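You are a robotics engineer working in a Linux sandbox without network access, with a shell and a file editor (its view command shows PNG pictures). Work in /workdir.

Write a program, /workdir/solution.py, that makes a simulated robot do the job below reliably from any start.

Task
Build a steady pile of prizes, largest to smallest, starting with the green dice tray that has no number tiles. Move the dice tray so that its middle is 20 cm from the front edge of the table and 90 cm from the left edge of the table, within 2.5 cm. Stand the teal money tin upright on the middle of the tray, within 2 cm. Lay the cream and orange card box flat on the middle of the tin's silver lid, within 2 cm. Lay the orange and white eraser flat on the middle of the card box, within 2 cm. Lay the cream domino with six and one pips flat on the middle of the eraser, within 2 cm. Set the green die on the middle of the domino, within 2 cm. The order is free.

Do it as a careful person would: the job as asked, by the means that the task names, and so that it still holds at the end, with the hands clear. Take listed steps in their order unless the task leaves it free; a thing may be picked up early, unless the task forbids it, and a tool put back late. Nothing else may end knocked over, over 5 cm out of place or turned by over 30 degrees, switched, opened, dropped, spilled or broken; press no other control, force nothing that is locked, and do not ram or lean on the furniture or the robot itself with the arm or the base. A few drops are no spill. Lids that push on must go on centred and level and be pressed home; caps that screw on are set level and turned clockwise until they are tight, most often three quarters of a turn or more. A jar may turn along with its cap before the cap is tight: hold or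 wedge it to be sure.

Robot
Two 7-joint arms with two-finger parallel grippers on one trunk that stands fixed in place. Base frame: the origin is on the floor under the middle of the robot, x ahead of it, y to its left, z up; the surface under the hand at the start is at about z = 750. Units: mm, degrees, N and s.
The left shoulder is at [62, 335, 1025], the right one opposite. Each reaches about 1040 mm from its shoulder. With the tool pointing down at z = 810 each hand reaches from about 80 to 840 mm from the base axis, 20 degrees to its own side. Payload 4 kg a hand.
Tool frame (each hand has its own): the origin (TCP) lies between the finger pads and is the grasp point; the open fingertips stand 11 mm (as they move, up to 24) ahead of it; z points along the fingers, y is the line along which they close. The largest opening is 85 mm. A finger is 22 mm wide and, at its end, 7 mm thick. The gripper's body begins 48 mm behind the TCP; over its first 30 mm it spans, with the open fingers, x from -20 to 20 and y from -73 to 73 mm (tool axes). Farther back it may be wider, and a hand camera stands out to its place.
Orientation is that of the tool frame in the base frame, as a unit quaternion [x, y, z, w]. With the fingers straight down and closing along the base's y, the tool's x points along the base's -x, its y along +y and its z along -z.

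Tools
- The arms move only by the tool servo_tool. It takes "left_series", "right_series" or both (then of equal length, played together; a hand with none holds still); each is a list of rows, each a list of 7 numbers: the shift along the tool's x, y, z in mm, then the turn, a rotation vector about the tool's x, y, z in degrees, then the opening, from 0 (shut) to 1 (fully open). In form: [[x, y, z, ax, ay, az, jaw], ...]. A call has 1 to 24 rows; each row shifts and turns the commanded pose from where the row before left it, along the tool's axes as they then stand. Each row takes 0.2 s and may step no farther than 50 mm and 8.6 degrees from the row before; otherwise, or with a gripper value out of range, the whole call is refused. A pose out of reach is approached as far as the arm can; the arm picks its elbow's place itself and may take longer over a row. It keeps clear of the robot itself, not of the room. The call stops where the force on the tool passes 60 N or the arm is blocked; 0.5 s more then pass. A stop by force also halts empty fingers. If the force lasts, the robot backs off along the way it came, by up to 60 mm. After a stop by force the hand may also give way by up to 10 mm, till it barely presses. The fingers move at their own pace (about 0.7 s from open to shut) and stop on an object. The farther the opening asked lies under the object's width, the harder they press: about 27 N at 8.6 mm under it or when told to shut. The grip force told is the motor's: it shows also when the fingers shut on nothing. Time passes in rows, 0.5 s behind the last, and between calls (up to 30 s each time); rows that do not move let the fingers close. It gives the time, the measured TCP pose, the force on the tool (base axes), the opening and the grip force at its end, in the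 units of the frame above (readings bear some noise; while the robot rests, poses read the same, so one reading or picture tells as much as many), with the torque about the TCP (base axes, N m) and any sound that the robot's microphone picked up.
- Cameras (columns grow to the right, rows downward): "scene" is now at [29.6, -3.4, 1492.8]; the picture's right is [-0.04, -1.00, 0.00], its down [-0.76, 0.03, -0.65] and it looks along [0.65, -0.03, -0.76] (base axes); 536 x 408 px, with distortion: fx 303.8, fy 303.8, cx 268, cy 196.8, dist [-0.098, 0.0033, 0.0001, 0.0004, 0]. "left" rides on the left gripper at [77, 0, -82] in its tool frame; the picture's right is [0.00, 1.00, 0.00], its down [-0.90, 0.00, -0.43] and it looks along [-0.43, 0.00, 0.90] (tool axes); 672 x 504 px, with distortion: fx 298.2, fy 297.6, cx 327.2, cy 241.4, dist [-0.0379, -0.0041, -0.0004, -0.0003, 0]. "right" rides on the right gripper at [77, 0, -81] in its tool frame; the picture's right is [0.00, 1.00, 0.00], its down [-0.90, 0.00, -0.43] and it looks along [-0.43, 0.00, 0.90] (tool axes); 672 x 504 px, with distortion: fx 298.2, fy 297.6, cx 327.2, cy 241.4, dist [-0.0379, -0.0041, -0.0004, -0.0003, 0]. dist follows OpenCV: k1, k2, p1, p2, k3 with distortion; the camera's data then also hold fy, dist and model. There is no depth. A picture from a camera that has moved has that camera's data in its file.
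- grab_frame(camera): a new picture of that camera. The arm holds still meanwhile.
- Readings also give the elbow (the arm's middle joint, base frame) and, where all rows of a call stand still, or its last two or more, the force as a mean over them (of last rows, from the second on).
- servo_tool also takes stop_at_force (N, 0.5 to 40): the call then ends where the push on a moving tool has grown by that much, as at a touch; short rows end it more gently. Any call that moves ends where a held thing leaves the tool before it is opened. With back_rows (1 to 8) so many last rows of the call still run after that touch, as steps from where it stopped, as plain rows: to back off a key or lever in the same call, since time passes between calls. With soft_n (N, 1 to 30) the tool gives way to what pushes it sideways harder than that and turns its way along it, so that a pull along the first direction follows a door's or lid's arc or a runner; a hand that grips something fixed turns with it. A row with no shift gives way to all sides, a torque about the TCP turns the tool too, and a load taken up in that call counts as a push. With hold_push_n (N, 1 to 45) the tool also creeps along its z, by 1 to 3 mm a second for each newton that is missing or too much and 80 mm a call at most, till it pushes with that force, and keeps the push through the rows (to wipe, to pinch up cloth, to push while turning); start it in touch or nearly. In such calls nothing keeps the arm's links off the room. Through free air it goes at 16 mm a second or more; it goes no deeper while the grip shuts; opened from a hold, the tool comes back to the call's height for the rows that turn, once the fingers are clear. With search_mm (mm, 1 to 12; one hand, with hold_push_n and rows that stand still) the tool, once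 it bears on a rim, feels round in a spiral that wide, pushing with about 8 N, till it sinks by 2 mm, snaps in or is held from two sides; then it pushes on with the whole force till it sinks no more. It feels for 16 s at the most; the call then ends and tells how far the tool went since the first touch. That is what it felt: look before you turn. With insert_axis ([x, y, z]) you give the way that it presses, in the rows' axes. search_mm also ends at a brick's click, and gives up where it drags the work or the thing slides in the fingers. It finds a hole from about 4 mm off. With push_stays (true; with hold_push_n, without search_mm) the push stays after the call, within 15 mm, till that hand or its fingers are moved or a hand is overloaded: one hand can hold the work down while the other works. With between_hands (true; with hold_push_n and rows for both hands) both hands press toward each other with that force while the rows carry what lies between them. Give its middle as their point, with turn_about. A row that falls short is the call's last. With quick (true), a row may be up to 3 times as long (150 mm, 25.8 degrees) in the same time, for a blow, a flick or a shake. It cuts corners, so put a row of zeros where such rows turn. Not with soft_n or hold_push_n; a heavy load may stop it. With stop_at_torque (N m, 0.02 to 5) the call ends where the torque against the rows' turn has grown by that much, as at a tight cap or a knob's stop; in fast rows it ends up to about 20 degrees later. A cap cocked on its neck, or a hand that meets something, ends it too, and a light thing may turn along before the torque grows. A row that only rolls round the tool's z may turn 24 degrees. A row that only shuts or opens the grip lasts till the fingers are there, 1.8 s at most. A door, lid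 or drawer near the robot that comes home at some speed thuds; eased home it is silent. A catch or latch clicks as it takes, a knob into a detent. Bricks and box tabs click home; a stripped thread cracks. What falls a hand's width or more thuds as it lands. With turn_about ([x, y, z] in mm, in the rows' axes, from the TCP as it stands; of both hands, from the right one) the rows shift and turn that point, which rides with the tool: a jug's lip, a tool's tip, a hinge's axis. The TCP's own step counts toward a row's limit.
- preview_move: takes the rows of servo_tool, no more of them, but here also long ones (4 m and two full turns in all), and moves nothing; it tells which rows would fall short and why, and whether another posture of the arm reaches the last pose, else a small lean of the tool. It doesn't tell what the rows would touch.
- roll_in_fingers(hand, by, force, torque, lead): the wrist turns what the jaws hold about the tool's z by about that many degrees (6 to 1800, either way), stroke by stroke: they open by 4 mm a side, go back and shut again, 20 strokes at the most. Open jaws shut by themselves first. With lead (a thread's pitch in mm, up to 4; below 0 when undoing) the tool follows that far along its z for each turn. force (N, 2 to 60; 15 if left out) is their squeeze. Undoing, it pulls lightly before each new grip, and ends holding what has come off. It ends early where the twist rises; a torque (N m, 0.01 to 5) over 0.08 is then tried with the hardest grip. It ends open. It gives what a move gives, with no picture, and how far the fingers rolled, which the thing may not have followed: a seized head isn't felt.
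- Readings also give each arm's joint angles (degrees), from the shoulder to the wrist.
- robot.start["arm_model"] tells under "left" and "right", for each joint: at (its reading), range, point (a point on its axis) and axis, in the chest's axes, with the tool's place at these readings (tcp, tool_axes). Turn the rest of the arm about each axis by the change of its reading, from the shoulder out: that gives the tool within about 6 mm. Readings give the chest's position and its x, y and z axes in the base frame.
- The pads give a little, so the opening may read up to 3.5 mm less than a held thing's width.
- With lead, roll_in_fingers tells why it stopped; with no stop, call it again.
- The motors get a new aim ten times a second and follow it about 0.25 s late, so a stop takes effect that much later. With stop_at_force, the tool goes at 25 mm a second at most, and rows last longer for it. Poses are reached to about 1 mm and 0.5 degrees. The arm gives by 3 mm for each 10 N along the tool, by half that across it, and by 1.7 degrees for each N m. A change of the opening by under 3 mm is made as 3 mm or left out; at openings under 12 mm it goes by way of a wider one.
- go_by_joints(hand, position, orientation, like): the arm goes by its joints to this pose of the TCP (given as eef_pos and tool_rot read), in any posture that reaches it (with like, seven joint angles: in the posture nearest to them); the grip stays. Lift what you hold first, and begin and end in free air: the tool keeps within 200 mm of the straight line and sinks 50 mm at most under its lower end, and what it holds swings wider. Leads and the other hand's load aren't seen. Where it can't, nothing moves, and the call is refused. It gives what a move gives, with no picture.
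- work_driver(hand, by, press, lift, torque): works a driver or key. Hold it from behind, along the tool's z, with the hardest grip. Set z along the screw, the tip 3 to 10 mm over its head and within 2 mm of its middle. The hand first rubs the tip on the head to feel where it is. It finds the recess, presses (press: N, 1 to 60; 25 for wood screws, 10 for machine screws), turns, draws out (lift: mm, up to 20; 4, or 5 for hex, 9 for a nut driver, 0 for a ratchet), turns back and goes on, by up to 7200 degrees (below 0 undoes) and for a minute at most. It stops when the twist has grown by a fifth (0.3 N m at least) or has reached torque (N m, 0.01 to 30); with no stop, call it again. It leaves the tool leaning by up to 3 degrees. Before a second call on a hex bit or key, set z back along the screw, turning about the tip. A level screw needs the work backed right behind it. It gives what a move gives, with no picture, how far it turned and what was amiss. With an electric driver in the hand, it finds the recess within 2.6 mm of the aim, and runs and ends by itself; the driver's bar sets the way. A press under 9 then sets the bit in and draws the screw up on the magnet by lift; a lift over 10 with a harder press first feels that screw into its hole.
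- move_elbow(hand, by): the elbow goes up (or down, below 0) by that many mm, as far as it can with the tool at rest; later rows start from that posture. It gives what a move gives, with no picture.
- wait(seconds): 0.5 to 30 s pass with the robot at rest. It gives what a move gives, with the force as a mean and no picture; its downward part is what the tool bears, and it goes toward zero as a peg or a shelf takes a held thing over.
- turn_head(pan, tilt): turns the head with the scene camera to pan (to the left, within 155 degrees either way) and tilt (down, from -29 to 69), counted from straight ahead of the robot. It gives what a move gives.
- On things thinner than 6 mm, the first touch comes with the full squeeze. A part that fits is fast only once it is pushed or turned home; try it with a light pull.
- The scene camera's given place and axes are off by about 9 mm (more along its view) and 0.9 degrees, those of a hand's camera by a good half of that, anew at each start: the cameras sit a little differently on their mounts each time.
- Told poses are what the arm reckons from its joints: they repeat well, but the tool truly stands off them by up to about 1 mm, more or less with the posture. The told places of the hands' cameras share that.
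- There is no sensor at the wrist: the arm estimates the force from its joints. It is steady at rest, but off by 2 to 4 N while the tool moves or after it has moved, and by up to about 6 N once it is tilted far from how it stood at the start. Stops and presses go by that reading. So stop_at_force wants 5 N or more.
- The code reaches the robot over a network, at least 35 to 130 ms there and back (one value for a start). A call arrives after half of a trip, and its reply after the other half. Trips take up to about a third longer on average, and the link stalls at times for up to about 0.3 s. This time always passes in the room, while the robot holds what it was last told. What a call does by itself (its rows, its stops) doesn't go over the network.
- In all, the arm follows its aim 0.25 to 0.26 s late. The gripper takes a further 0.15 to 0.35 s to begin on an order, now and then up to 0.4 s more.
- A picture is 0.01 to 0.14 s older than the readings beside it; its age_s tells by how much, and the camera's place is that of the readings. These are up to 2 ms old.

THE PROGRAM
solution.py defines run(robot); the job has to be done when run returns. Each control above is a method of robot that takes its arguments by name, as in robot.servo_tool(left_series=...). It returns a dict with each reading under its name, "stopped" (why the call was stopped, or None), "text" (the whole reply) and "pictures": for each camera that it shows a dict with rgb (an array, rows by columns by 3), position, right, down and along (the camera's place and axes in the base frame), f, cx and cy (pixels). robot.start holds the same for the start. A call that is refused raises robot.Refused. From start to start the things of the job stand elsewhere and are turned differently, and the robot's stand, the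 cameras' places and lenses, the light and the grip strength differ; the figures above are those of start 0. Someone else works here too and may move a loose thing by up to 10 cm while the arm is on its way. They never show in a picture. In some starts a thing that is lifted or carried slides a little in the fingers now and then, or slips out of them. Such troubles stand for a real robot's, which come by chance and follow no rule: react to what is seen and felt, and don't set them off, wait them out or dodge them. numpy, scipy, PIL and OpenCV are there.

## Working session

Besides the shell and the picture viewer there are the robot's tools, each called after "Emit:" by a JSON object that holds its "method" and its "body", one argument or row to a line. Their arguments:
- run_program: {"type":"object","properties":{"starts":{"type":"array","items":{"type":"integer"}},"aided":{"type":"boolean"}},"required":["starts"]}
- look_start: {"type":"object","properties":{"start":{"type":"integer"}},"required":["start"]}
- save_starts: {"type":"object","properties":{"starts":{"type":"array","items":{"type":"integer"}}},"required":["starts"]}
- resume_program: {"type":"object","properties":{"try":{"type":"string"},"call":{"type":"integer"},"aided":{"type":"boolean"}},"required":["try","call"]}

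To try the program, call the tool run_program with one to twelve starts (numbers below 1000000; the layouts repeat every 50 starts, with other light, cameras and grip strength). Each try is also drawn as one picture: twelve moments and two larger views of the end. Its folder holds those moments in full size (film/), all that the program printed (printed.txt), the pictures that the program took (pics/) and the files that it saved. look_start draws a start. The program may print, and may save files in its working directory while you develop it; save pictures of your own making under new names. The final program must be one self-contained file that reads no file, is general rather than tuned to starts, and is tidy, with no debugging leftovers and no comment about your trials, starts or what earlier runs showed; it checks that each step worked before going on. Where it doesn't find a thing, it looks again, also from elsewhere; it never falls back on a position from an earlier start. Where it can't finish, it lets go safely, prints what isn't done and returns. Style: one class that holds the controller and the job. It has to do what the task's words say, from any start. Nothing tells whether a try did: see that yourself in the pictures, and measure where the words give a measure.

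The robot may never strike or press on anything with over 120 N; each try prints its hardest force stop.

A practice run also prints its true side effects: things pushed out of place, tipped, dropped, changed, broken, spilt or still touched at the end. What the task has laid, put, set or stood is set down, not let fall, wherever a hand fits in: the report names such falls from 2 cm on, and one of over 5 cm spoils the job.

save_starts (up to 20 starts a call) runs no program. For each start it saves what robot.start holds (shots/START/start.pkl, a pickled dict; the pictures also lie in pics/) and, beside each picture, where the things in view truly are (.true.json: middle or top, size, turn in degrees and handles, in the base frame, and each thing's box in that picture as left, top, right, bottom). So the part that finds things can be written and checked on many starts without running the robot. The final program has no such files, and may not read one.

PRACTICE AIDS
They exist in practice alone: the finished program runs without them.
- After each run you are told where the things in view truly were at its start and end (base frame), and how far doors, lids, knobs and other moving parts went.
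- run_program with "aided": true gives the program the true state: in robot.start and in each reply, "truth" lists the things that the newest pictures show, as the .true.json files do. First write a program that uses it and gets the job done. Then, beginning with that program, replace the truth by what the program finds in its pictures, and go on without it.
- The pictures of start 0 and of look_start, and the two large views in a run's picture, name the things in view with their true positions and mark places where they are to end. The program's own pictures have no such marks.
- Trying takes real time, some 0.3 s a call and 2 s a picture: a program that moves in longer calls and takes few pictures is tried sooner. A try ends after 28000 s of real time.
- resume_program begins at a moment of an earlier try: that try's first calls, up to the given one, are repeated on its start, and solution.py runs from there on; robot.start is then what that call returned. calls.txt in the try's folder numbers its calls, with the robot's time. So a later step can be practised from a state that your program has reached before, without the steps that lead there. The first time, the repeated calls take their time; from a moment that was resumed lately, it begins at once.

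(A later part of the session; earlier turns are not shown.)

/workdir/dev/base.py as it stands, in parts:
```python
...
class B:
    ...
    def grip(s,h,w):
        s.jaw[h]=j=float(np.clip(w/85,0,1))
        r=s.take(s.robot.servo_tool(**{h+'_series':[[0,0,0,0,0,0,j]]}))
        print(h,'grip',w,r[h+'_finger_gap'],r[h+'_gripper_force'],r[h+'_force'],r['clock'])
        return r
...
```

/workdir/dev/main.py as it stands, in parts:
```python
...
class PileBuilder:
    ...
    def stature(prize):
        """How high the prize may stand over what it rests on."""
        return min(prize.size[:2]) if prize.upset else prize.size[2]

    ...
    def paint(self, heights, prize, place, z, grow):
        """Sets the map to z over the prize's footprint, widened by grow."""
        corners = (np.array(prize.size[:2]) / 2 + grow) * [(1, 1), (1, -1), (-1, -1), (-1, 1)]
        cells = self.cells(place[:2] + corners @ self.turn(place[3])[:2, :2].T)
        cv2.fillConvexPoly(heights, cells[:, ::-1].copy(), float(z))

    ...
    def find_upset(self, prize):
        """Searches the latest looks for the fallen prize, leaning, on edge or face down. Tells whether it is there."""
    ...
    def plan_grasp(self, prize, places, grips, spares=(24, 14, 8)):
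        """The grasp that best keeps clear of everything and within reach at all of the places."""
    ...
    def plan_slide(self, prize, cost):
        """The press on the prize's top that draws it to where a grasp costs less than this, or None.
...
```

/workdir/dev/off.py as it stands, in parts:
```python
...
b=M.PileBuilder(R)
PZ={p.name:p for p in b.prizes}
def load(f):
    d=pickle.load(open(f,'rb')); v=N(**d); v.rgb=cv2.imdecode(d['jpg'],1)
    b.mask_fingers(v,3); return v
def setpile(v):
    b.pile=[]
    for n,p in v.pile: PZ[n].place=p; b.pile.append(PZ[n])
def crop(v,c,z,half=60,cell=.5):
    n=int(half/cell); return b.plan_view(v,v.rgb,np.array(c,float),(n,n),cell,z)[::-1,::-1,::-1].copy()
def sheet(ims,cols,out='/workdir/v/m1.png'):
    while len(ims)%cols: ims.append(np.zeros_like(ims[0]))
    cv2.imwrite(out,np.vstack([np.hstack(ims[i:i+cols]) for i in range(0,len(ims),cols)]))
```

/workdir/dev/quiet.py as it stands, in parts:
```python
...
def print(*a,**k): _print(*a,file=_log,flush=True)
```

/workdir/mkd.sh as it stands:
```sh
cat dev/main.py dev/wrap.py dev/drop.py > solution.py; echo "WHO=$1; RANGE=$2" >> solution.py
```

```bash
cd /workdir && sed -n 790,1110p dev/main.py
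```

```text
            for hand, flip, tilt in itertools.product(SIDE, (0, 180), tilts):
                grasp = SimpleNamespace(hand=hand, grip=grip, yaw=grip[2] + flip, tilt=tilt, gap=gap, risk=0.0,
                                        source=places[0], target=places[-1])
                grasp.cost = max(tilt, -1.5 * tilt) + spares[0] - spare + 0.5 * min(np.hypot(*grip[:2]), 20)
                grasp.cost += 5 * max(0, tilt - EASY_TILT) * (grasp.target[2] > TABLE_Z)
                grasp.cost += 100 * sum(self.alike(grasp, failed) for failed in prize.failed_grasps)
                for place in places:
                    if grasp.cost >= best.cost:
                        break
                    pose = self.grasp_pose(prize, place, grasp)
                    body = self.body_points(hand, pose, points)
                    reach = max(self.overreach(hand, pose), self.overreach(hand, self.raised(pose, HOVER)))
                    risk = self.clash(heights, body) + 0.2 * reach ** 2
                    grasp.risk += risk
                    grasp.cost += risk + 3 * reach + self.clash(near, body) / 4
                    grasp.cost += self.strain(hand, pose, grasp.source[3] + grasp.yaw, place[3] - grasp.source[3])
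                best = min(best, grasp, key=lambda option: option.cost)
        return best

    def clash(self, heights, points):
        """A cost for how far the points cut into the height map."""
        return 4 * np.clip(self.sunk(heights, points), 0, 4).sum() ** 0.8

    def strain(self, hand, pose, yaw, turned):
        """A cost for how far the arm must stretch and twist its wrist, once it has turned on from that yaw."""
        wrist = self.wrist_from_shoulder(hand, pose)
        twist = abs(self.wrap(yaw - np.degrees(np.arctan2(wrist[1], wrist[0]))) + turned)
        return 0.1 * twist + 3 * max(0, twist - 125) + 0.02 * np.linalg.norm(wrist)

    def alike(self, one, other):
        return (one.hand == other.hand and one.grip[3] == other.grip[3] and abs(one.tilt - other.tilt) < 10
                and abs(self.wrap(one.source[3] + one.yaw - other.source[3] - other.yaw)) < 20
                and np.linalg.norm(one.source[:3] - other.source[:3]) < 30)

    def on_table(self, points):
        return (points[..., :2] - self.goal[:2]) @ self.turn(self.goal[3])[:2, 0] > 30 - FROM_FRONT

    def waypoint(self, prize):
        """The roomiest spot on the table within easy reach, where the prize can be taken afresh."""
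        points = self.map_points()
        bare = (self.obstacles(prize) <= TABLE_Z) & self.on_table(points)
        room = cv2.distanceTransform(bare.astype(np.uint8), cv2.DIST_L2, 3) * MAP_CELL
        room -= np.hypot(*prize.size[:2]) / 2
        reach = np.hypot(points[..., 0] - SHOULDER[0], np.abs(points[..., 1]) - SHOULDER[1])
        merit = (np.minimum(room, 80) + 20 * np.minimum(room - 25, 0) - 0.5 * np.maximum(np.abs(reach - 635) - 55, 0)
                 - 0.1 * np.linalg.norm(points - prize.place[:2], axis=2))
        return np.array([*points[np.unravel_index(merit.argmax(), merit.shape)], TABLE_Z, self.goal[3]])

    def plan_transfer(self, prize, target):
        """The grasp for taking the prize to the target and squaring it with that."""
        askew = self.wrap(prize.place[3] - target[3], min(prize.symmetry, 180))
        return self.plan_grasp(prize, [prize.place, np.array([*target[:3], prize.place[3] - askew])], prize.grips)

    def plan_move(self, prize):
        """The grasp for going straight onto the pile or, where that is awkward, to a waypoint."""
        waypoint = self.waypoint(prize)
        detour = self.plan_transfer(prize, waypoint)
        if detour.risk > 0:
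            turned = [self.plan_grasp(prize, [prize.place, detour.target + [0, 0, 0, turn]], prize.grips)
                      for turn in (-90, 90, 180)]
            detour = min(detour, *turned, key=lambda grasp: grasp.cost + 20 * (grasp is not detour))
        if prize.place[2] > TABLE_Z:
            return detour
        direct = self.plan_transfer(prize, self.target())
        worth_it = detour.cost + 45 < direct.cost and np.linalg.norm(waypoint[:2] - prize.place[:2]) > 30
        return detour if worth_it else direct

    def plan_slide(self, prize, cost):
        """The press on the prize's top that draws it to where a grasp costs less than this, or None.

        An upset prize is drawn by its rear edge, crosswise and off what it leans on, so that it falls flat.
        """
        heights, patch, distances = self.obstacles(prize), np.zeros((1, 2)), (20, 35, 55)
        if prize.upset:
            heights, patch, distances = cv2.dilate(heights, np.ones((17, 17), np.uint8)), prize.upset.patch, (55,)
        options = []
        for heading, distance in itertools.product(range(0, 360, 30), distances):
            direction = self.turn(prize.place[3] + heading)[:, 0]
            end = prize.place + [*(distance * direction), 0]
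            way = np.vstack([self.foot_points(prize, place) for place in np.linspace(prize.place, end, 4)[1:]])
            along = patch @ direction[:2]
            effort = 20 + distance / 2 + np.ptp(along) + self.clash(heights, way + [0, 0, 1]) / 2
            if effort < cost and self.on_table(end) and self.level_under(end)[0] == prize.place[2]:
                point = min(0, along.min() + 9) * self.turn(heading)[:2, 0]
                options.append((effort + self.plan_grasp(prize, [end], prize.grips).cost, end, point))
        start = prize.place + [0, 0, 0.7 * (self.stature(prize) - prize.size[2]), 0]
        for effort, end, point in sorted(options, key=lambda option: option[0])[:4]:
            presses = [(*point, yaw, 0, prize.size[2]) for yaw in range(0, 180, 15)]
            press = self.plan_grasp(prize, [start, end], presses, spares=(0,))
            if effort + press.risk < cost and press.risk < CRAMPED:
                return press
        return None

    def holding(self, prize, grasp):
        width = grasp.grip[3]
        return max(width - 5, width - prize.squeeze + 1.2) < self.state[f"{grasp.hand}_finger_gap"] < width + 6

    def release(self, grasp):
        """Opens the fingers just clear of the prize and draws them straight up."""
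        self.set_gap(grasp.hand, grasp.gap)
        self.glide(grasp.hand, self.raised(self.pose(grasp.hand), HOVER), step=15)

    def pick(self, prize, grasp):
        """Brings the fingers round the prize, looking at it on the way, and closes them on it."""
        hand = grasp.hand
        self.make_room_for(hand)
        pose, goal = (self.grasp_pose(prize, place, grasp) for place in (prize.place, grasp.target))
        above = prize.size[2] - grasp.grip[4] + 12
        if not (self.travel(hand, self.raised(pose, above + HOVER - 20))
                and self.can_follow(hand, [pose, self.raised(pose, HOVER), self.raised(goal, HOVER), goal])):
            return False
        if not self.still_there(prize, grasp, 15):
            return False
        self.set_gap(hand, grasp.gap)
        for height, step, leeway in ((above, 5.0, 12), (0.0, 2.5, 5)):
            pose = self.raised(self.grasp_pose(prize, prize.place, grasp), height)
            self.feel(hand, pose, step, force=8)
            if not self.still_there(prize, grasp, leeway):
                break
            if np.linalg.norm(self.pose(hand)[0] - pose[0]) > 3.5:
                prize.bumps += 1
                break
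        else:
            self.set_gap(hand, grasp.grip[3] - prize.squeeze)
            if self.holding(prize, grasp):
                return True
        self.release(grasp)
        return False

    def slide(self, prize, press):
        """Presses the shut fingers on the prize's top and draws it along."""
        hand = press.hand
        self.make_room_for(hand)
        rise = self.stature(prize) - prize.size[2]
        if not (self.travel(hand, self.raised(self.grasp_pose(prize, prize.place, press), rise + HOVER))
                and (prize.upset or self.still_there(prize, press, 10))):
            return
        self.set_gap(hand, 0)
        pose = self.grasp_pose(prize, prize.place, press)
        blocked = self.feel(hand, self.raised(pose, rise + 12), step=4, force=8)
        if not blocked and self.feel(hand, self.raised(pose, -12), step=1.2, force=5):
            start, axes = self.pose(hand)
            way = np.linspace(start, start + (press.target - press.source)[:3] * [1, 1, 0], 20)
            self.command(self.robot.servo_tool, **self.series(hand, [(position, axes) for position in way]),
                         hold_push_n=7, insert_axis=(-axes[2]).tolist())
        self.paint(self.heights, prize, prize.place, TABLE_Z, 5)
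        self.release(press)

    def still_there(self, prize, grasp, leeway):
        """Checks in the grasping hand's picture that the prize lies as expected, and refines its place."""
        view = self.photo(grasp.hand)
        close = self.pose(grasp.hand)[0][2] < prize.place[2] + prize.size[2] + 20
        place = self.spot(prize, view, prize.place, 110, [self.level_under(prize.place)], HALF_HIDDEN * prize.sure)
        if place is None:
            return close or prize.place[2] > TABLE_Z    # the fingers or the tray's rim may hide it
        turned = self.wrap(place[3] - prize.place[3], min(prize.symmetry, 180))
        if np.linalg.norm(place[:2] - prize.place[:2]) > leeway + max(prize.size) / 40 or abs(turned) > 15:
            prize.place = place
            return False
        if not close:
            prize.place = np.array([*place[:3], prize.place[3] + turned])
        return True

    # ---------------------------------------------------------------- carrying and placing

    def carry(self, prize, grasp, start, end, heights):
        """Carries the held prize from one place to just over another, no higher than the way needs."""
        hand = grasp.hand
        heights = cv2.dilate(heights, np.ones((13, 13), np.uint8))
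        if self.pile:
            over_tray = np.zeros_like(heights)
            self.paint(over_tray, self.pile[0], self.pile[0].place, self.target()[2], -10)
            heights = np.maximum(heights, over_tray)
        distance = np.linalg.norm(end[:2] - start[:2])
        places = np.linspace(start, end, int(distance / 10) + 2)
        places[:, 2] = 0
        points = self.hand_points(grasp.grip[3])
        poses = [self.grasp_pose(prize, place, grasp) for place in places]
        needed = np.array([max(self.sunk(heights, self.body_points(hand, pose, points)).max(),
                               self.sunk(heights, self.foot_points(prize, place)).max())
                           for place, pose in zip(places, poses)])
        floor = min(start[2], end[2])
        may_slide = np.clip(prize.size[2] - grasp.grip[4] - CARRY_CLEARANCE, 0, 10)
        needed = np.where(needed > floor + 10, needed + may_slide, np.maximum(needed, floor))
        needed[0] = max(needed[0], self.pose(hand)[0][2] - poses[0][0][2] - CARRY_CLEARANCE, start[2])
        needed[-1] = max(needed[-1], end[2])
        along = np.linspace(0, distance, len(places))
        ramped = (needed - 2 * np.abs(along[:, None] - along)).max(axis=1)
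        arch = np.minimum(np.maximum.accumulate(ramped), np.maximum.accumulate(ramped[::-1])[::-1])
        path = [self.raised(pose, z + CARRY_CLEARANCE) for pose, z in zip(poses, arch)]
        return (self.glide(hand, path[0], step=12) and self.holding(prize, grasp)
                and self.glide(hand, *path[1:], step=28) and self.holding(prize, grasp))

    def set_down(self, prize, grasp, place):
        """Lowers the held prize until it bears on what is under it. Tells whether it does."""
        hand = grasp.hand
        pose = self.grasp_pose(prize, place, grasp)
        if self.pose(hand)[0][2] > pose[0][2] + 24:
            self.feel(hand, self.raised(pose, 18), step=5, force=8)
        early = None
        for _ in range(3):
            if not self.feel(hand, self.raised(pose, -10), step=1.2, force=5) or not self.holding(prize, grasp):
                return False
            height = self.pose(hand)[0][2] - pose[0][2]
            if height < 3.5 or (early is not None and abs(height - early) < 2):
                return height < max(20, prize.size[2] - grasp.grip[4])    # it may have slid in the fingers
            early = height
            self.glide(hand, self.raised(self.pose(hand), 3), step=2)
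        return False

    def transfer(self, prize, grasp):
        """Takes the held prize to its target, or back if that fails. Tells whether it was set down there."""
        home, heights = prize.place, self.obstacles(prize)
        done = self.carry(prize, grasp, home, grasp.target, heights) and self.set_down(prize, grasp, grasp.target)
        if not done and self.holding(prize, grasp):
            prize.failed_grasps.append(grasp)
            if self.carry(prize, grasp, self.under_hand(prize, grasp), home, heights):
                self.set_down(prize, grasp, home)
        if self.holding(prize, grasp) and not done:
            self.feel(grasp.hand, self.grasp_pose(prize, self.under_hand(prize, grasp), grasp), step=4, force=5)
        self.paint(self.heights, prize, home, TABLE_Z, 5)
        prize.place = grasp.target if done else self.under_hand(prize, grasp)
        self.release(grasp)
        return done

    def under_hand(self, prize, grasp):
        """The place that the prize would have if it came straight down from the hand."""
        position, axes = self.pose(grasp.hand)
        yaw = np.degrees(np.arctan2(axes[0, 1], -axes[1, 1])) - grasp.yaw
        place = np.array([0, 0, 0, prize.place[3] + self.wrap(yaw - prize.place[3])])
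        place[:2] = (position - self.grasp_pose(prize, place, grasp)[0])[:2]
        place[2] = self.level_under(place)[0]
        return place

    # ---------------------------------------------------------------- the job

    def target(self):
        """The place for the next prize: the goal, or the middle of the pile's top."""
        if not self.pile:
            return self.goal
        return self.pile[-1].place + [0, 0, self.pile[-1].deck[0], 0]

    def lies_right(self, prize):
        """Whether the prize, as last seen, rests on the middle of its target, and the tray is at the goal."""
        if any(np.linalg.norm(tray.place[:2] - self.goal[:2]) > LENIENT * tray.within for tray in self.pile[:1]):
            return False
        off = prize.place[:3] - self.target()[:3]
        return abs(off[2]) < 1 and np.linalg.norm(off[:2]) < prize.within * (1 if prize.attempts < 5 else LENIENT)

    def top_has_moved(self):
        """Looks at the top of the pile again; if that is out of place, it no longer counts as piled."""
        top = self.pile.pop()
        if self.locate(top) and self.lies_right(top):
            self.pile.append(top)
            return False
        return True

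    def handle(self, prize):
        """One go at moving the prize. If it is boxed in or upset, it is slid or the pile is taken down first."""
        prize.attempts += 1
        here = self.plan_grasp(prize, [prize.place], prize.grips)
        if prize.upset or (here.risk > CRAMPED and prize.size[2] < FLAT):
            beside_pile = len(self.pile) > 1 and TABLE_Z < prize.place[2] < self.target()[2]
            press = not (prize.upset and beside_pile) and self.plan_slide(prize, np.inf if prize.upset else here.cost)
            if press:
                self.slide(prize, press)
                prize.failed_grasps.append(press)
                return
            if beside_pile:
                if self.set_aside(self.pile.pop()):
                    self.set_aside(prize)
                return
        grasp = self.plan_move(prize)
        if self.pick(prize, grasp):
            prize.laid = self.transfer(prize, grasp)
        else:
            prize.failed_grasps.append(grasp)

    def set_aside(self, prize):
        """Takes the prize off the pile or out of the tray. Tells whether it then lies on the table."""
        while self.locate(prize):
            if prize.place[2] == TABLE_Z or prize.attempts >= ATTEMPTS:
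                return prize.place[2] == TABLE_Z
            self.handle(prize)
        return False

    def build(self):
        """Piles up the prizes. Returns what kept it from finishing, or None."""
        for shift in SURVEY_SHIFTS:
            self.survey(shift)
            if len(self.mounts) == len(SIDE):
                self.goal = self.find_goal()
            if self.goal is not None:
                break
        else:
            return "the table's edges could not be measured"
        while len(self.pile) < len(self.prizes):
            prize = self.prizes[len(self.pile)]
            if not self.locate(prize):
                return f"the {prize.name} was not found"
            if prize.laid and self.lies_right(prize):
                self.pile.append(prize)
            elif prize.attempts >= ATTEMPTS:
                return f"the {prize.name} could not be set in its place"
            elif not (prize.attempts and self.pile and prize.place[2] == TABLE_Z and self.top_has_moved()):
                self.handle(prize)
        return None

    def run(self):
        trouble = self.build()
        for hand in SIDE:
            self.park(hand)
        if trouble:
            missing = ", ".join(prize.name for prize in self.prizes[len(self.pile):])
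            print(f"Stopped: {trouble}. Not piled up: {missing}.")
        else:
            print("The pile is built.")


def run(robot):
    PileBuilder(robot).run()
```

```bash
cd /workdir && cat dev/drop.py dev/wrap.py dev/off.py t34.py lg.sh
```

```text
# ======== forced drops ========
import random as _rd
class Drop(Dev):
    dropped=set(); cur=None
    def transfer(s,prize,g):
        s.cur=(prize,g); o=super().transfer(prize,g); s.cur=None; return o
    def glide(s,hand,*poses,step=35.0):
        if s.cur and len(poses)>3 and s.cur[0].name in WHO and s.cur[0].name not in s.dropped and s.cur[1].target[2]>750:
            prize,g=s.cur; s.dropped.add(prize.name)
            rnd=_rd.Random(int(abs(s.robot.start['left_eef_pos'][0])*10)+len(s.dropped))
            d=rnd.uniform(*RANGE)
            k=min(range(len(poses)),key=lambda i:abs(np.linalg.norm(poses[i][0][:2]-poses[-1][0][:2])-d))
            super().glide(hand,*poses[:k+1],step=step)
            gap=s.gap[hand]; s.set_gap(hand,g.grip[3]+10); s.set_gap(hand,gap)
            t=s.photo(hand).T.get(prize.name)
            L('DROP',prize.name,round(d),t); s.ev.append(f'DROP {prize.name} {d:.0f}'+(f" at {np.array(t['centre'])-[*s.goal[:2],750]} tilt {t['tilt']}" if t else ''))
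            return False
        return super().glide(hand,*poses,step=step)
def run(robot):
    d=Drop(robot)
    try: d.run()
    except Exception: L(_tb.format_exc()); print(_tb.format_exc()[-600:])
    print('; '.join(d.ev)[:1100])


# ======== development wrapper ========
import pickle as _pk, time as _tm, traceback as _tb
_log=open('log.txt','w')
def L(*a): print(*a,file=_log,flush=True)
np.set_printoptions(suppress=True,precision=1,linewidth=200)
TN={'money tin':'money tin lid'}
class Dev(PileBuilder):
    n=0; T={}; ev=[]
    def command(s,control,**a):
        stop=super().command(control,**a)
        nm=getattr(control,'__name__','?')
        h=a.get('hand') or ('left' if 'left_series' in a else 'right' if 'right_series' in a else None)
        if h: L('  cmd',nm,h,len(a.get(h+'_series',[])),a.get('stop_at_force',''),np.array(s.state[h+'_eef_pos']),'F',s.state[h+'_force'],'gap',s.state[h+'_finger_gap'],s.state[h+'_gripper_force'],'q',np.round(s.state[h+'_joint angles']).astype(int),'t',s.state['clock'],stop or '')
        for k in list(s.state):
            if 'reach' in k or 'heard' in k: L('  NOTE',k,s.state[k]); s.ev.append(f'{k[:16]}:{str(s.state.pop(k))[:20]}')
        if stop and 'changed by as much' not in stop: s.ev.append('STOP '+stop[:50])
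        return stop
    def photo(s,hand):
        g=s.robot.grab_frame; box={}
        class P:
            def __getattr__(_,k): return getattr(R,k)
            def grab_frame(_,**a): box['r']=g(**a); return box['r']
        R=s.robot; s.robot=P()
        try: v=super().photo(hand)
        finally: s.robot=R
        s.n+=1; v.n=s.n; v.hand=hand; v.T={t['name']:t for t in box['r'].get('truth',[]) if 'centre' in t or t['name']=='table front'}; s.T.update(v.T)
        d={k:x for k,x in vars(v).items() if k not in('rgb','clear')}; d['mount']=s.mounts.get(hand); d['pile']=[(p.name,p.place) for p in s.pile]
        d['jpg']=cv2.imencode('.jpg',v.rgb,[cv2.IMWRITE_JPEG_QUALITY,97])[1]
        _pk.dump(d,open(f'v{s.n:03d}.pkl','wb')); return v
    def calibrate(s,V):
        m=super().calibrate(V); L('mount',V[0].hand,m); return m
    def find_goal(s):
        g=super().find_goal(); L('goal',g,s.T.get('table front',{}).get('top')); return g
    def match(s,*a,**k):
        o=super().match(*a,**k); s.last=o; return o
    def spot(s,prize,view,near,radius,levels,sure):
        s.sc=[]; m=s.match
        def mm(*a,**k): o=m(*a,**k); s.sc.append(o[0]); return o
        s.match=mm
        try: p=super().spot(prize,view,near,radius,levels,sure)
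        finally: del s.match
        t=view.T.get(TN.get(prize.name,prize.name))
        L('spot',prize.name,'v',view.n,p,[(round(float(a),2),int(b[2])) for a,b in s.sc[1::2]],'err',None if p is None or not t else np.r_[p[:2]-t['centre'][:2],s.wrap(p[3]-t['yaw']-90,min(180,prize.symmetry))],t and (t['centre'],t['tilt']))
        if p is None and view.tool[0][2]>812: s.ev.append(f'miss {prize.name} v{view.n}' if not(s.ev and (s.ev[-1].startswith('miss '+prize.name) or s.ev[-1]=='m')) else 'm')
        return p
    def find_upset(s,prize):
        p=super().find_upset(prize); L('upset',prize.name,'v',s.n,prize.place,s.T.get(prize.name))
        s.ev.append(f'UPSET {prize.name} v{s.n} {p}')
        return p
    def candidates(s,prize):
        t=_tm.time(); c=super().candidates(prize); L('cand',prize.name,c,round(_tm.time()-t,1)); return c
    def plan_move(s,prize):
        g=super().plan_move(prize); L('grasp',prize.name,g.hand,g.grip[:4],'yaw',g.yaw,'tilt',g.tilt,'gap',g.gap,'cost',round(g.cost),'risk',round(g.risk),g.source,g.target)
        if g.target[2]==750 and s.pile: s.ev.append('via '+prize.name)
        np.savez_compressed(f'h{s.n:03d}.npz',h=s.obstacles(prize).astype(np.int16)); return g
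    def plan_slide(s,prize,c):
        g=super().plan_slide(prize,c); L("slide",prize.name,np.round(c),g and (g.hand,g.yaw,g.tilt,round(g.risk),g.source,g.target)); s.ev.append(('slide ' if g else 'noslide ')+prize.name); return g
    def set_aside(s,prize):
        L('aside',prize.name); s.ev.append('aside '+prize.name); return super().set_aside(prize)
    def can_follow(s,h,p):
        o=super().can_follow(h,p)
        if not o: L('cannot follow',s.robot.preview_move(**s.series(h,p))['text'][:600]); s.ev.append('nofollow')
        return o
    def pick(s,prize,g):
        o=super().pick(prize,g); L('pick',prize.name,o)
        if not o: s.ev.append('pickfail '+prize.name)
        return o
    def transfer(s,prize,g):
        o=super().transfer(prize,g); L('transfer',prize.name,o)
        if not o: s.ev.append('transferfail '+prize.name)
        return o
    def lies_right(s,prize):
        o=super().lies_right(prize); L('lies',prize.name,o,prize.place[:3]-s.target()[:3])
        if not o and np.linalg.norm(prize.place[:2]-s.goal[:2])<130: s.ev.append('off '+prize.name)
        return o
def run(robot):
    d=Dev(robot)
    try: d.run()
    except Exception: L(_tb.format_exc()); print(_tb.format_exc()[-600:])
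    print('; '.join(d.ev)[:700])
import sys; sys.path.insert(0,'/workdir/dev')
import numpy as np, main as M, pickle, cv2, glob
from types import SimpleNamespace as N
np.set_printoptions(suppress=True,precision=1,linewidth=200)
class R:
    start={'left_finger_gap':85,'right_finger_gap':85}
b=M.PileBuilder(R)
PZ={p.name:p for p in b.prizes}
def load(f):
    d=pickle.load(open(f,'rb')); v=N(**d); v.rgb=cv2.imdecode(d['jpg'],1)
    b.mask_fingers(v,3); return v
def setpile(v):
    b.pile=[]
    for n,p in v.pile: PZ[n].place=p; b.pile.append(PZ[n])
def crop(v,c,z,half=60,cell=.5):
    n=int(half/cell); return b.plan_view(v,v.rgb,np.array(c,float),(n,n),cell,z)[::-1,::-1,::-1].copy()
def sheet(ims,cols,out='/workdir/v/m1.png'):
    while len(ims)%cols: ims.append(np.zeros_like(ims[0]))
    cv2.imwrite(out,np.vstack([np.hstack(ims[i:i+cols]) for i in range(0,len(ims),cols)]))
import sys,time,itertools; sys.path.insert(0,'dev')
from off import *
C=[('025_start200',28,'card box'),('025_start223',28,'card box'),('025_start223',91,'card box'),('025_start223',109,'card box'),('025_start220',31,'card box'),('025_start220',82,'card box'),('025_start217',28,'card box'),('025_start214',83,'card box'),('025_start211',83,'card box'),('025_start220',110,'domino'),('025_start223',156,'domino'),('025_start217',166,'green die')]
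for r,n0,name in C:
    V=[load(f'runs/{r}/v{n:03d}.pkl') for n in range(n0,n0+5)]; t=([v.T[name] for v in V if name in v.T]+[None])[0]
    for p in b.prizes: p.place=None; p.upset=None
    setpile(V[0]); p=PZ[name]; b.goal=b.pile[0].place.copy()
    hs=[f for f in sorted(glob.glob(f'runs/{r}/h*.npz')) if int(f[-7:-4])<=30]
    b.heights=np.load(hs[-1])['h'].astype(np.float32)
    for q in b.pile[:1]: b.paint(b.heights,q,q.place,750,8)
    b.looks=V; p.place=np.array([*V[0].origin[:2],750,0]); t0=time.time(); ok=b.find_upset(p)
    print(r,n0,name,t['tilt'],t['centre'],ok,p.place,bool(p.upset),b.goal,round(time.time()-t0,1))
    if not p.upset: continue
    if p.place[2]>750:
        for q in b.pile[1:]: q.place=None
        b.pile=b.pile[:1]
    t0=time.time(); g=b.plan_slide(p,np.inf); print('      ',g and (g.hand,g.tilt,round(g.risk),'press at',b.grasp_pose(p,p.place,g)[0][:2],'by',(g.target-g.source)[:2]),round(time.time()-t0,1))
# usage: lg.sh run from-pattern to-pattern
sed -n "/$2/,/$3/p" runs/$1/log.txt | sed -e 's/cmd call //' -e 's/namespace//' -e 's/array//g' -e 's/  */ /g' -e 's/stopped in row/st/' -e 's/the force on the tool changed.*/touch/' | cut -c1-${4:-170}
```

```bash
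cd /workdir && timeout 500 python3 t34.py
```

```text
025_start200 28 card box 52 [643.0, -131.0, 789.0] True [ 632.2 -133.5  756.     7.7] True [617.3 -50.3 750.    0. ] 0.7
       ('right', 0, 0, 'press at', array([ 633.9, -145.5]), 'by', array([-7.4, 54.5])) 1.7
025_start223 28 card box 0 [563.0, -106.0, 798.0] True [ 551.1 -107.   756.     2.8] True [518.7  -0.3 750.    0. ] 0.5
       ('right', 0, 0, 'press at', array([ 552.4, -133.7]), 'by', array([-2.7, 54.9])) 2.0
025_start223 91 card box 58 [568.0, -134.0, 784.0] True [ 557.2 -135.8  750.    10.8] True [518.7  -0.3 750.    0. ] 0.5
       ('right', 0, 0, 'press at', array([ 553.7, -117.3]), 'by', array([ 10.3, -54. ])) 1.8
025_start223 109 card box 90 [568.0, -148.0, 784.0] True [ 567.5 -148.8  750.     0.5] True [518.7  -0.3 750.    0. ] 0.5
       ('right', 0, 0, 'press at', array([ 567.4, -146.3]), 'by', array([  0.5, -55. ])) 0.7
025_start220 31 card box 0 [612.0, -37.0, 798.0] True [604.  -39.2 756.   -0.3] True [516.  47. 750.   0.] 0.7
       ('right', -5, 0, 'press at', array([618.2, -79.5]), 'by', array([-27.2,  47.8])) 0.9
025_start220 82 card box 27 [639.0, -36.0, 780.0] True [637.9 -36.2 750.   -9.1] True [516.  47. 750.   0.] 0.5
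       ('right', 0, 0, 'press at', array([626.8,  -6.9]), 'by', array([ 19.6, -51.4])) 1.2
025_start217 28 card box 0 [663.0, -25.0, 798.0] True [656.4 -26.  756.    4.1] True [565.8  50.5 750.    0. ] 0.5
       None 2.5
025_start214 83 card box 144 [444.0, -38.0, 784.0] True [445.7 -32.  756.   -2.3] True [420.   49.7 750.    0. ] 0.5
       ('right', 0, 0, 'press at', array([459.9, -58.9]), 'by', array([-25.6,  48.7])) 1.7
025_start211 83 card box 90 [546.0, -75.0, 790.0] True [543.6 -75.1 756.   -0.3] True [518.7   3.  750.    0. ] 0.5
       ('right', 0, 0, 'press at', array([549.9, -86.1]), 'by', array([-27.3,  47.8])) 1.5
025_start220 110 domino 72 [564.0, 152.0, 781.0] True [563.5 153.8 756.  -93.9] True [509.3  49.7 750.    0. ] 2.2
       ('left', 5, 7, 'press at', array([568. , 146.8]), 'by', array([-30.7, -45.7])) 0.8
025_start223 156 domino 180 [724.0, 55.0, 754.0] True [721.7  56.  750.  -47.4] False [518.7  -0.3 750.    0. ] 0.7
025_start217 166 green die 0 [650.0, 15.0, 796.0] True [ 650.5   16.4  756.  -102.4] True [565.8  50.5 750.    0. ] 0.5
       None 1.8
```

```bash
cd /workdir && cat > t35.py <<'E'
import sys,time,itertools; sys.path.insert(0,'dev')
from off import *
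r,n0,name='025_start217',28,'card box'
V=[load(f'runs/{r}/v{n:03d}.pkl') for n in range(n0,n0+5)]
setpile(V[0]); p=PZ[name]; b.goal=b.pile[0].place.copy()
hs=[f for f in sorted(glob.glob(f'runs/{r}/h*.npz')) if int(f[-7:-4])<=30]
b.heights=np.load(hs[-1])['h'].astype(np.float32)
for q in b.pile[:1]: b.paint(b.heights,q,q.place,750,8)
b.looks=V; p.place=np.array([*V[0].origin[:2],750,0]); ok=b.find_upset(p)
for q in b.pile[1:]: q.place=None
b.pile=b.pile[:1]
pg=b.plan_grasp
def w(prize,places,grips,spares=(24,14,8)):
    g=pg(prize,places,grips,spares); print(len(places),places[-1],spares,round(g.cost),round(g.risk),g.tilt,g.grip[:2]); return g
b.plan_grasp=w
print(p.place, np.ptp(p.upset.patch,axis=0))
print(b.plan_slide(p,np.inf))
sheet([crop(v,p.place[:2],790,110,.6) for v in V],3)
E
timeout 200 python3 t35.py
```

```text
[656.4 -26.  756.    4.1] [107.5  75. ]
1 [652.4  28.9 756.    4.1] (24, 14, 8) 132 51 25 (-12, 0)
1 [625.5  19.6 756.    4.1] (24, 14, 8) 16 0 0 (0, 0)
1 [606.9  -1.9 756.    4.1] (24, 14, 8) 16 0 0 (0, 0)
1 [601.5 -29.9 756.    4.1] (24, 14, 8) 63 0 0 (-12, 0)
1 [610.8 -56.8 756.    4.1] (24, 14, 8) 15 0 0 (0, 0)
2 [606.9  -1.9 756.    4.1] (0,) 249 149 10 (np.float64(46.93114167698702), np.float64(-27.095707280584914))
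2 [625.5  19.6 756.    4.1] (0,) 235 132 5 (np.float64(23.26747239104855), np.float64(-40.30044434500223))
2 [601.5 -29.9 756.    4.1] (0,) 180 63 25 (np.float64(45.45404708128706), np.float64(-5.566515326639129e-15))
2 [652.4  28.9 756.    4.1] (0,) 252 155 5 (np.float64(-5.599360950447239e-15), np.float64(-25.217279889947093))
None
```

View /workdir/v/m1.png

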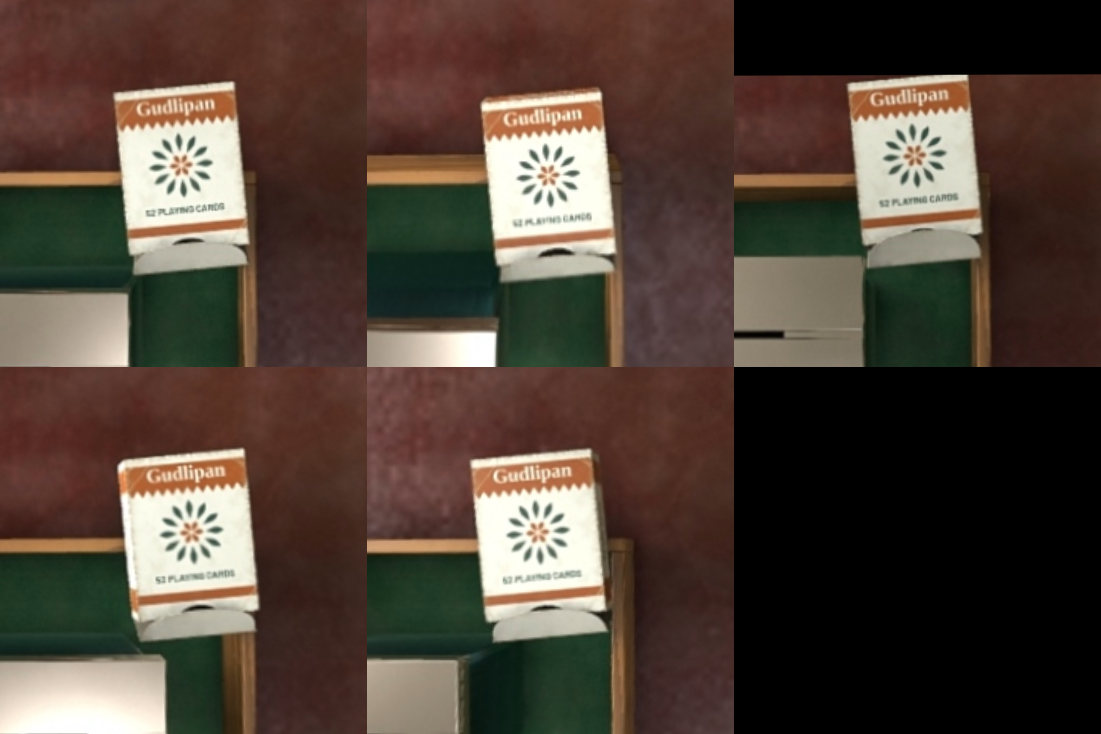

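```bash
cd /workdir && python3 - <<'E'
s=open('dev/main.py').read()
s=s.replace("""        start = prize.place + [0, 0, 0.7 * (self.stature(prize) - prize.size[2]), 0]
""","""        rise = [0, 0, 0.7 * (self.stature(prize) - prize.size[2]), 0]
""").replace("self.plan_grasp(prize, [start, end], presses, spares=(0,))","self.plan_grasp(prize, [prize.place + rise, end + rise], presses, spares=(0,))")
open('dev/main.py','w').write(s)
E
timeout 500 python3 t34.py | grep -A1 217; sh mkd.sh "('card box',)" "(55,130)"; tail -3 solution.py
```

```text
025_start217 28 card box 0 [663.0, -25.0, 798.0] True [656.4 -26.  756.    4.1] True [565.8  50.5 750.    0. ] 0.6
       ('right', 10, 0, 'press at', array([711.4, -47.5]), 'by', array([-49.5,  24. ])) 0.8
--
025_start217 166 green die 0 [650.0, 15.0, 796.0] True [ 650.5   16.4  756.  -102.4] True [565.8  50.5 750.    0. ] 0.5
       None 1.8
    except Exception: L(_tb.format_exc()); print(_tb.format_exc()[-600:])
    print('; '.join(d.ev)[:1100])
WHO=('card box',); RANGE=(55,130)
```

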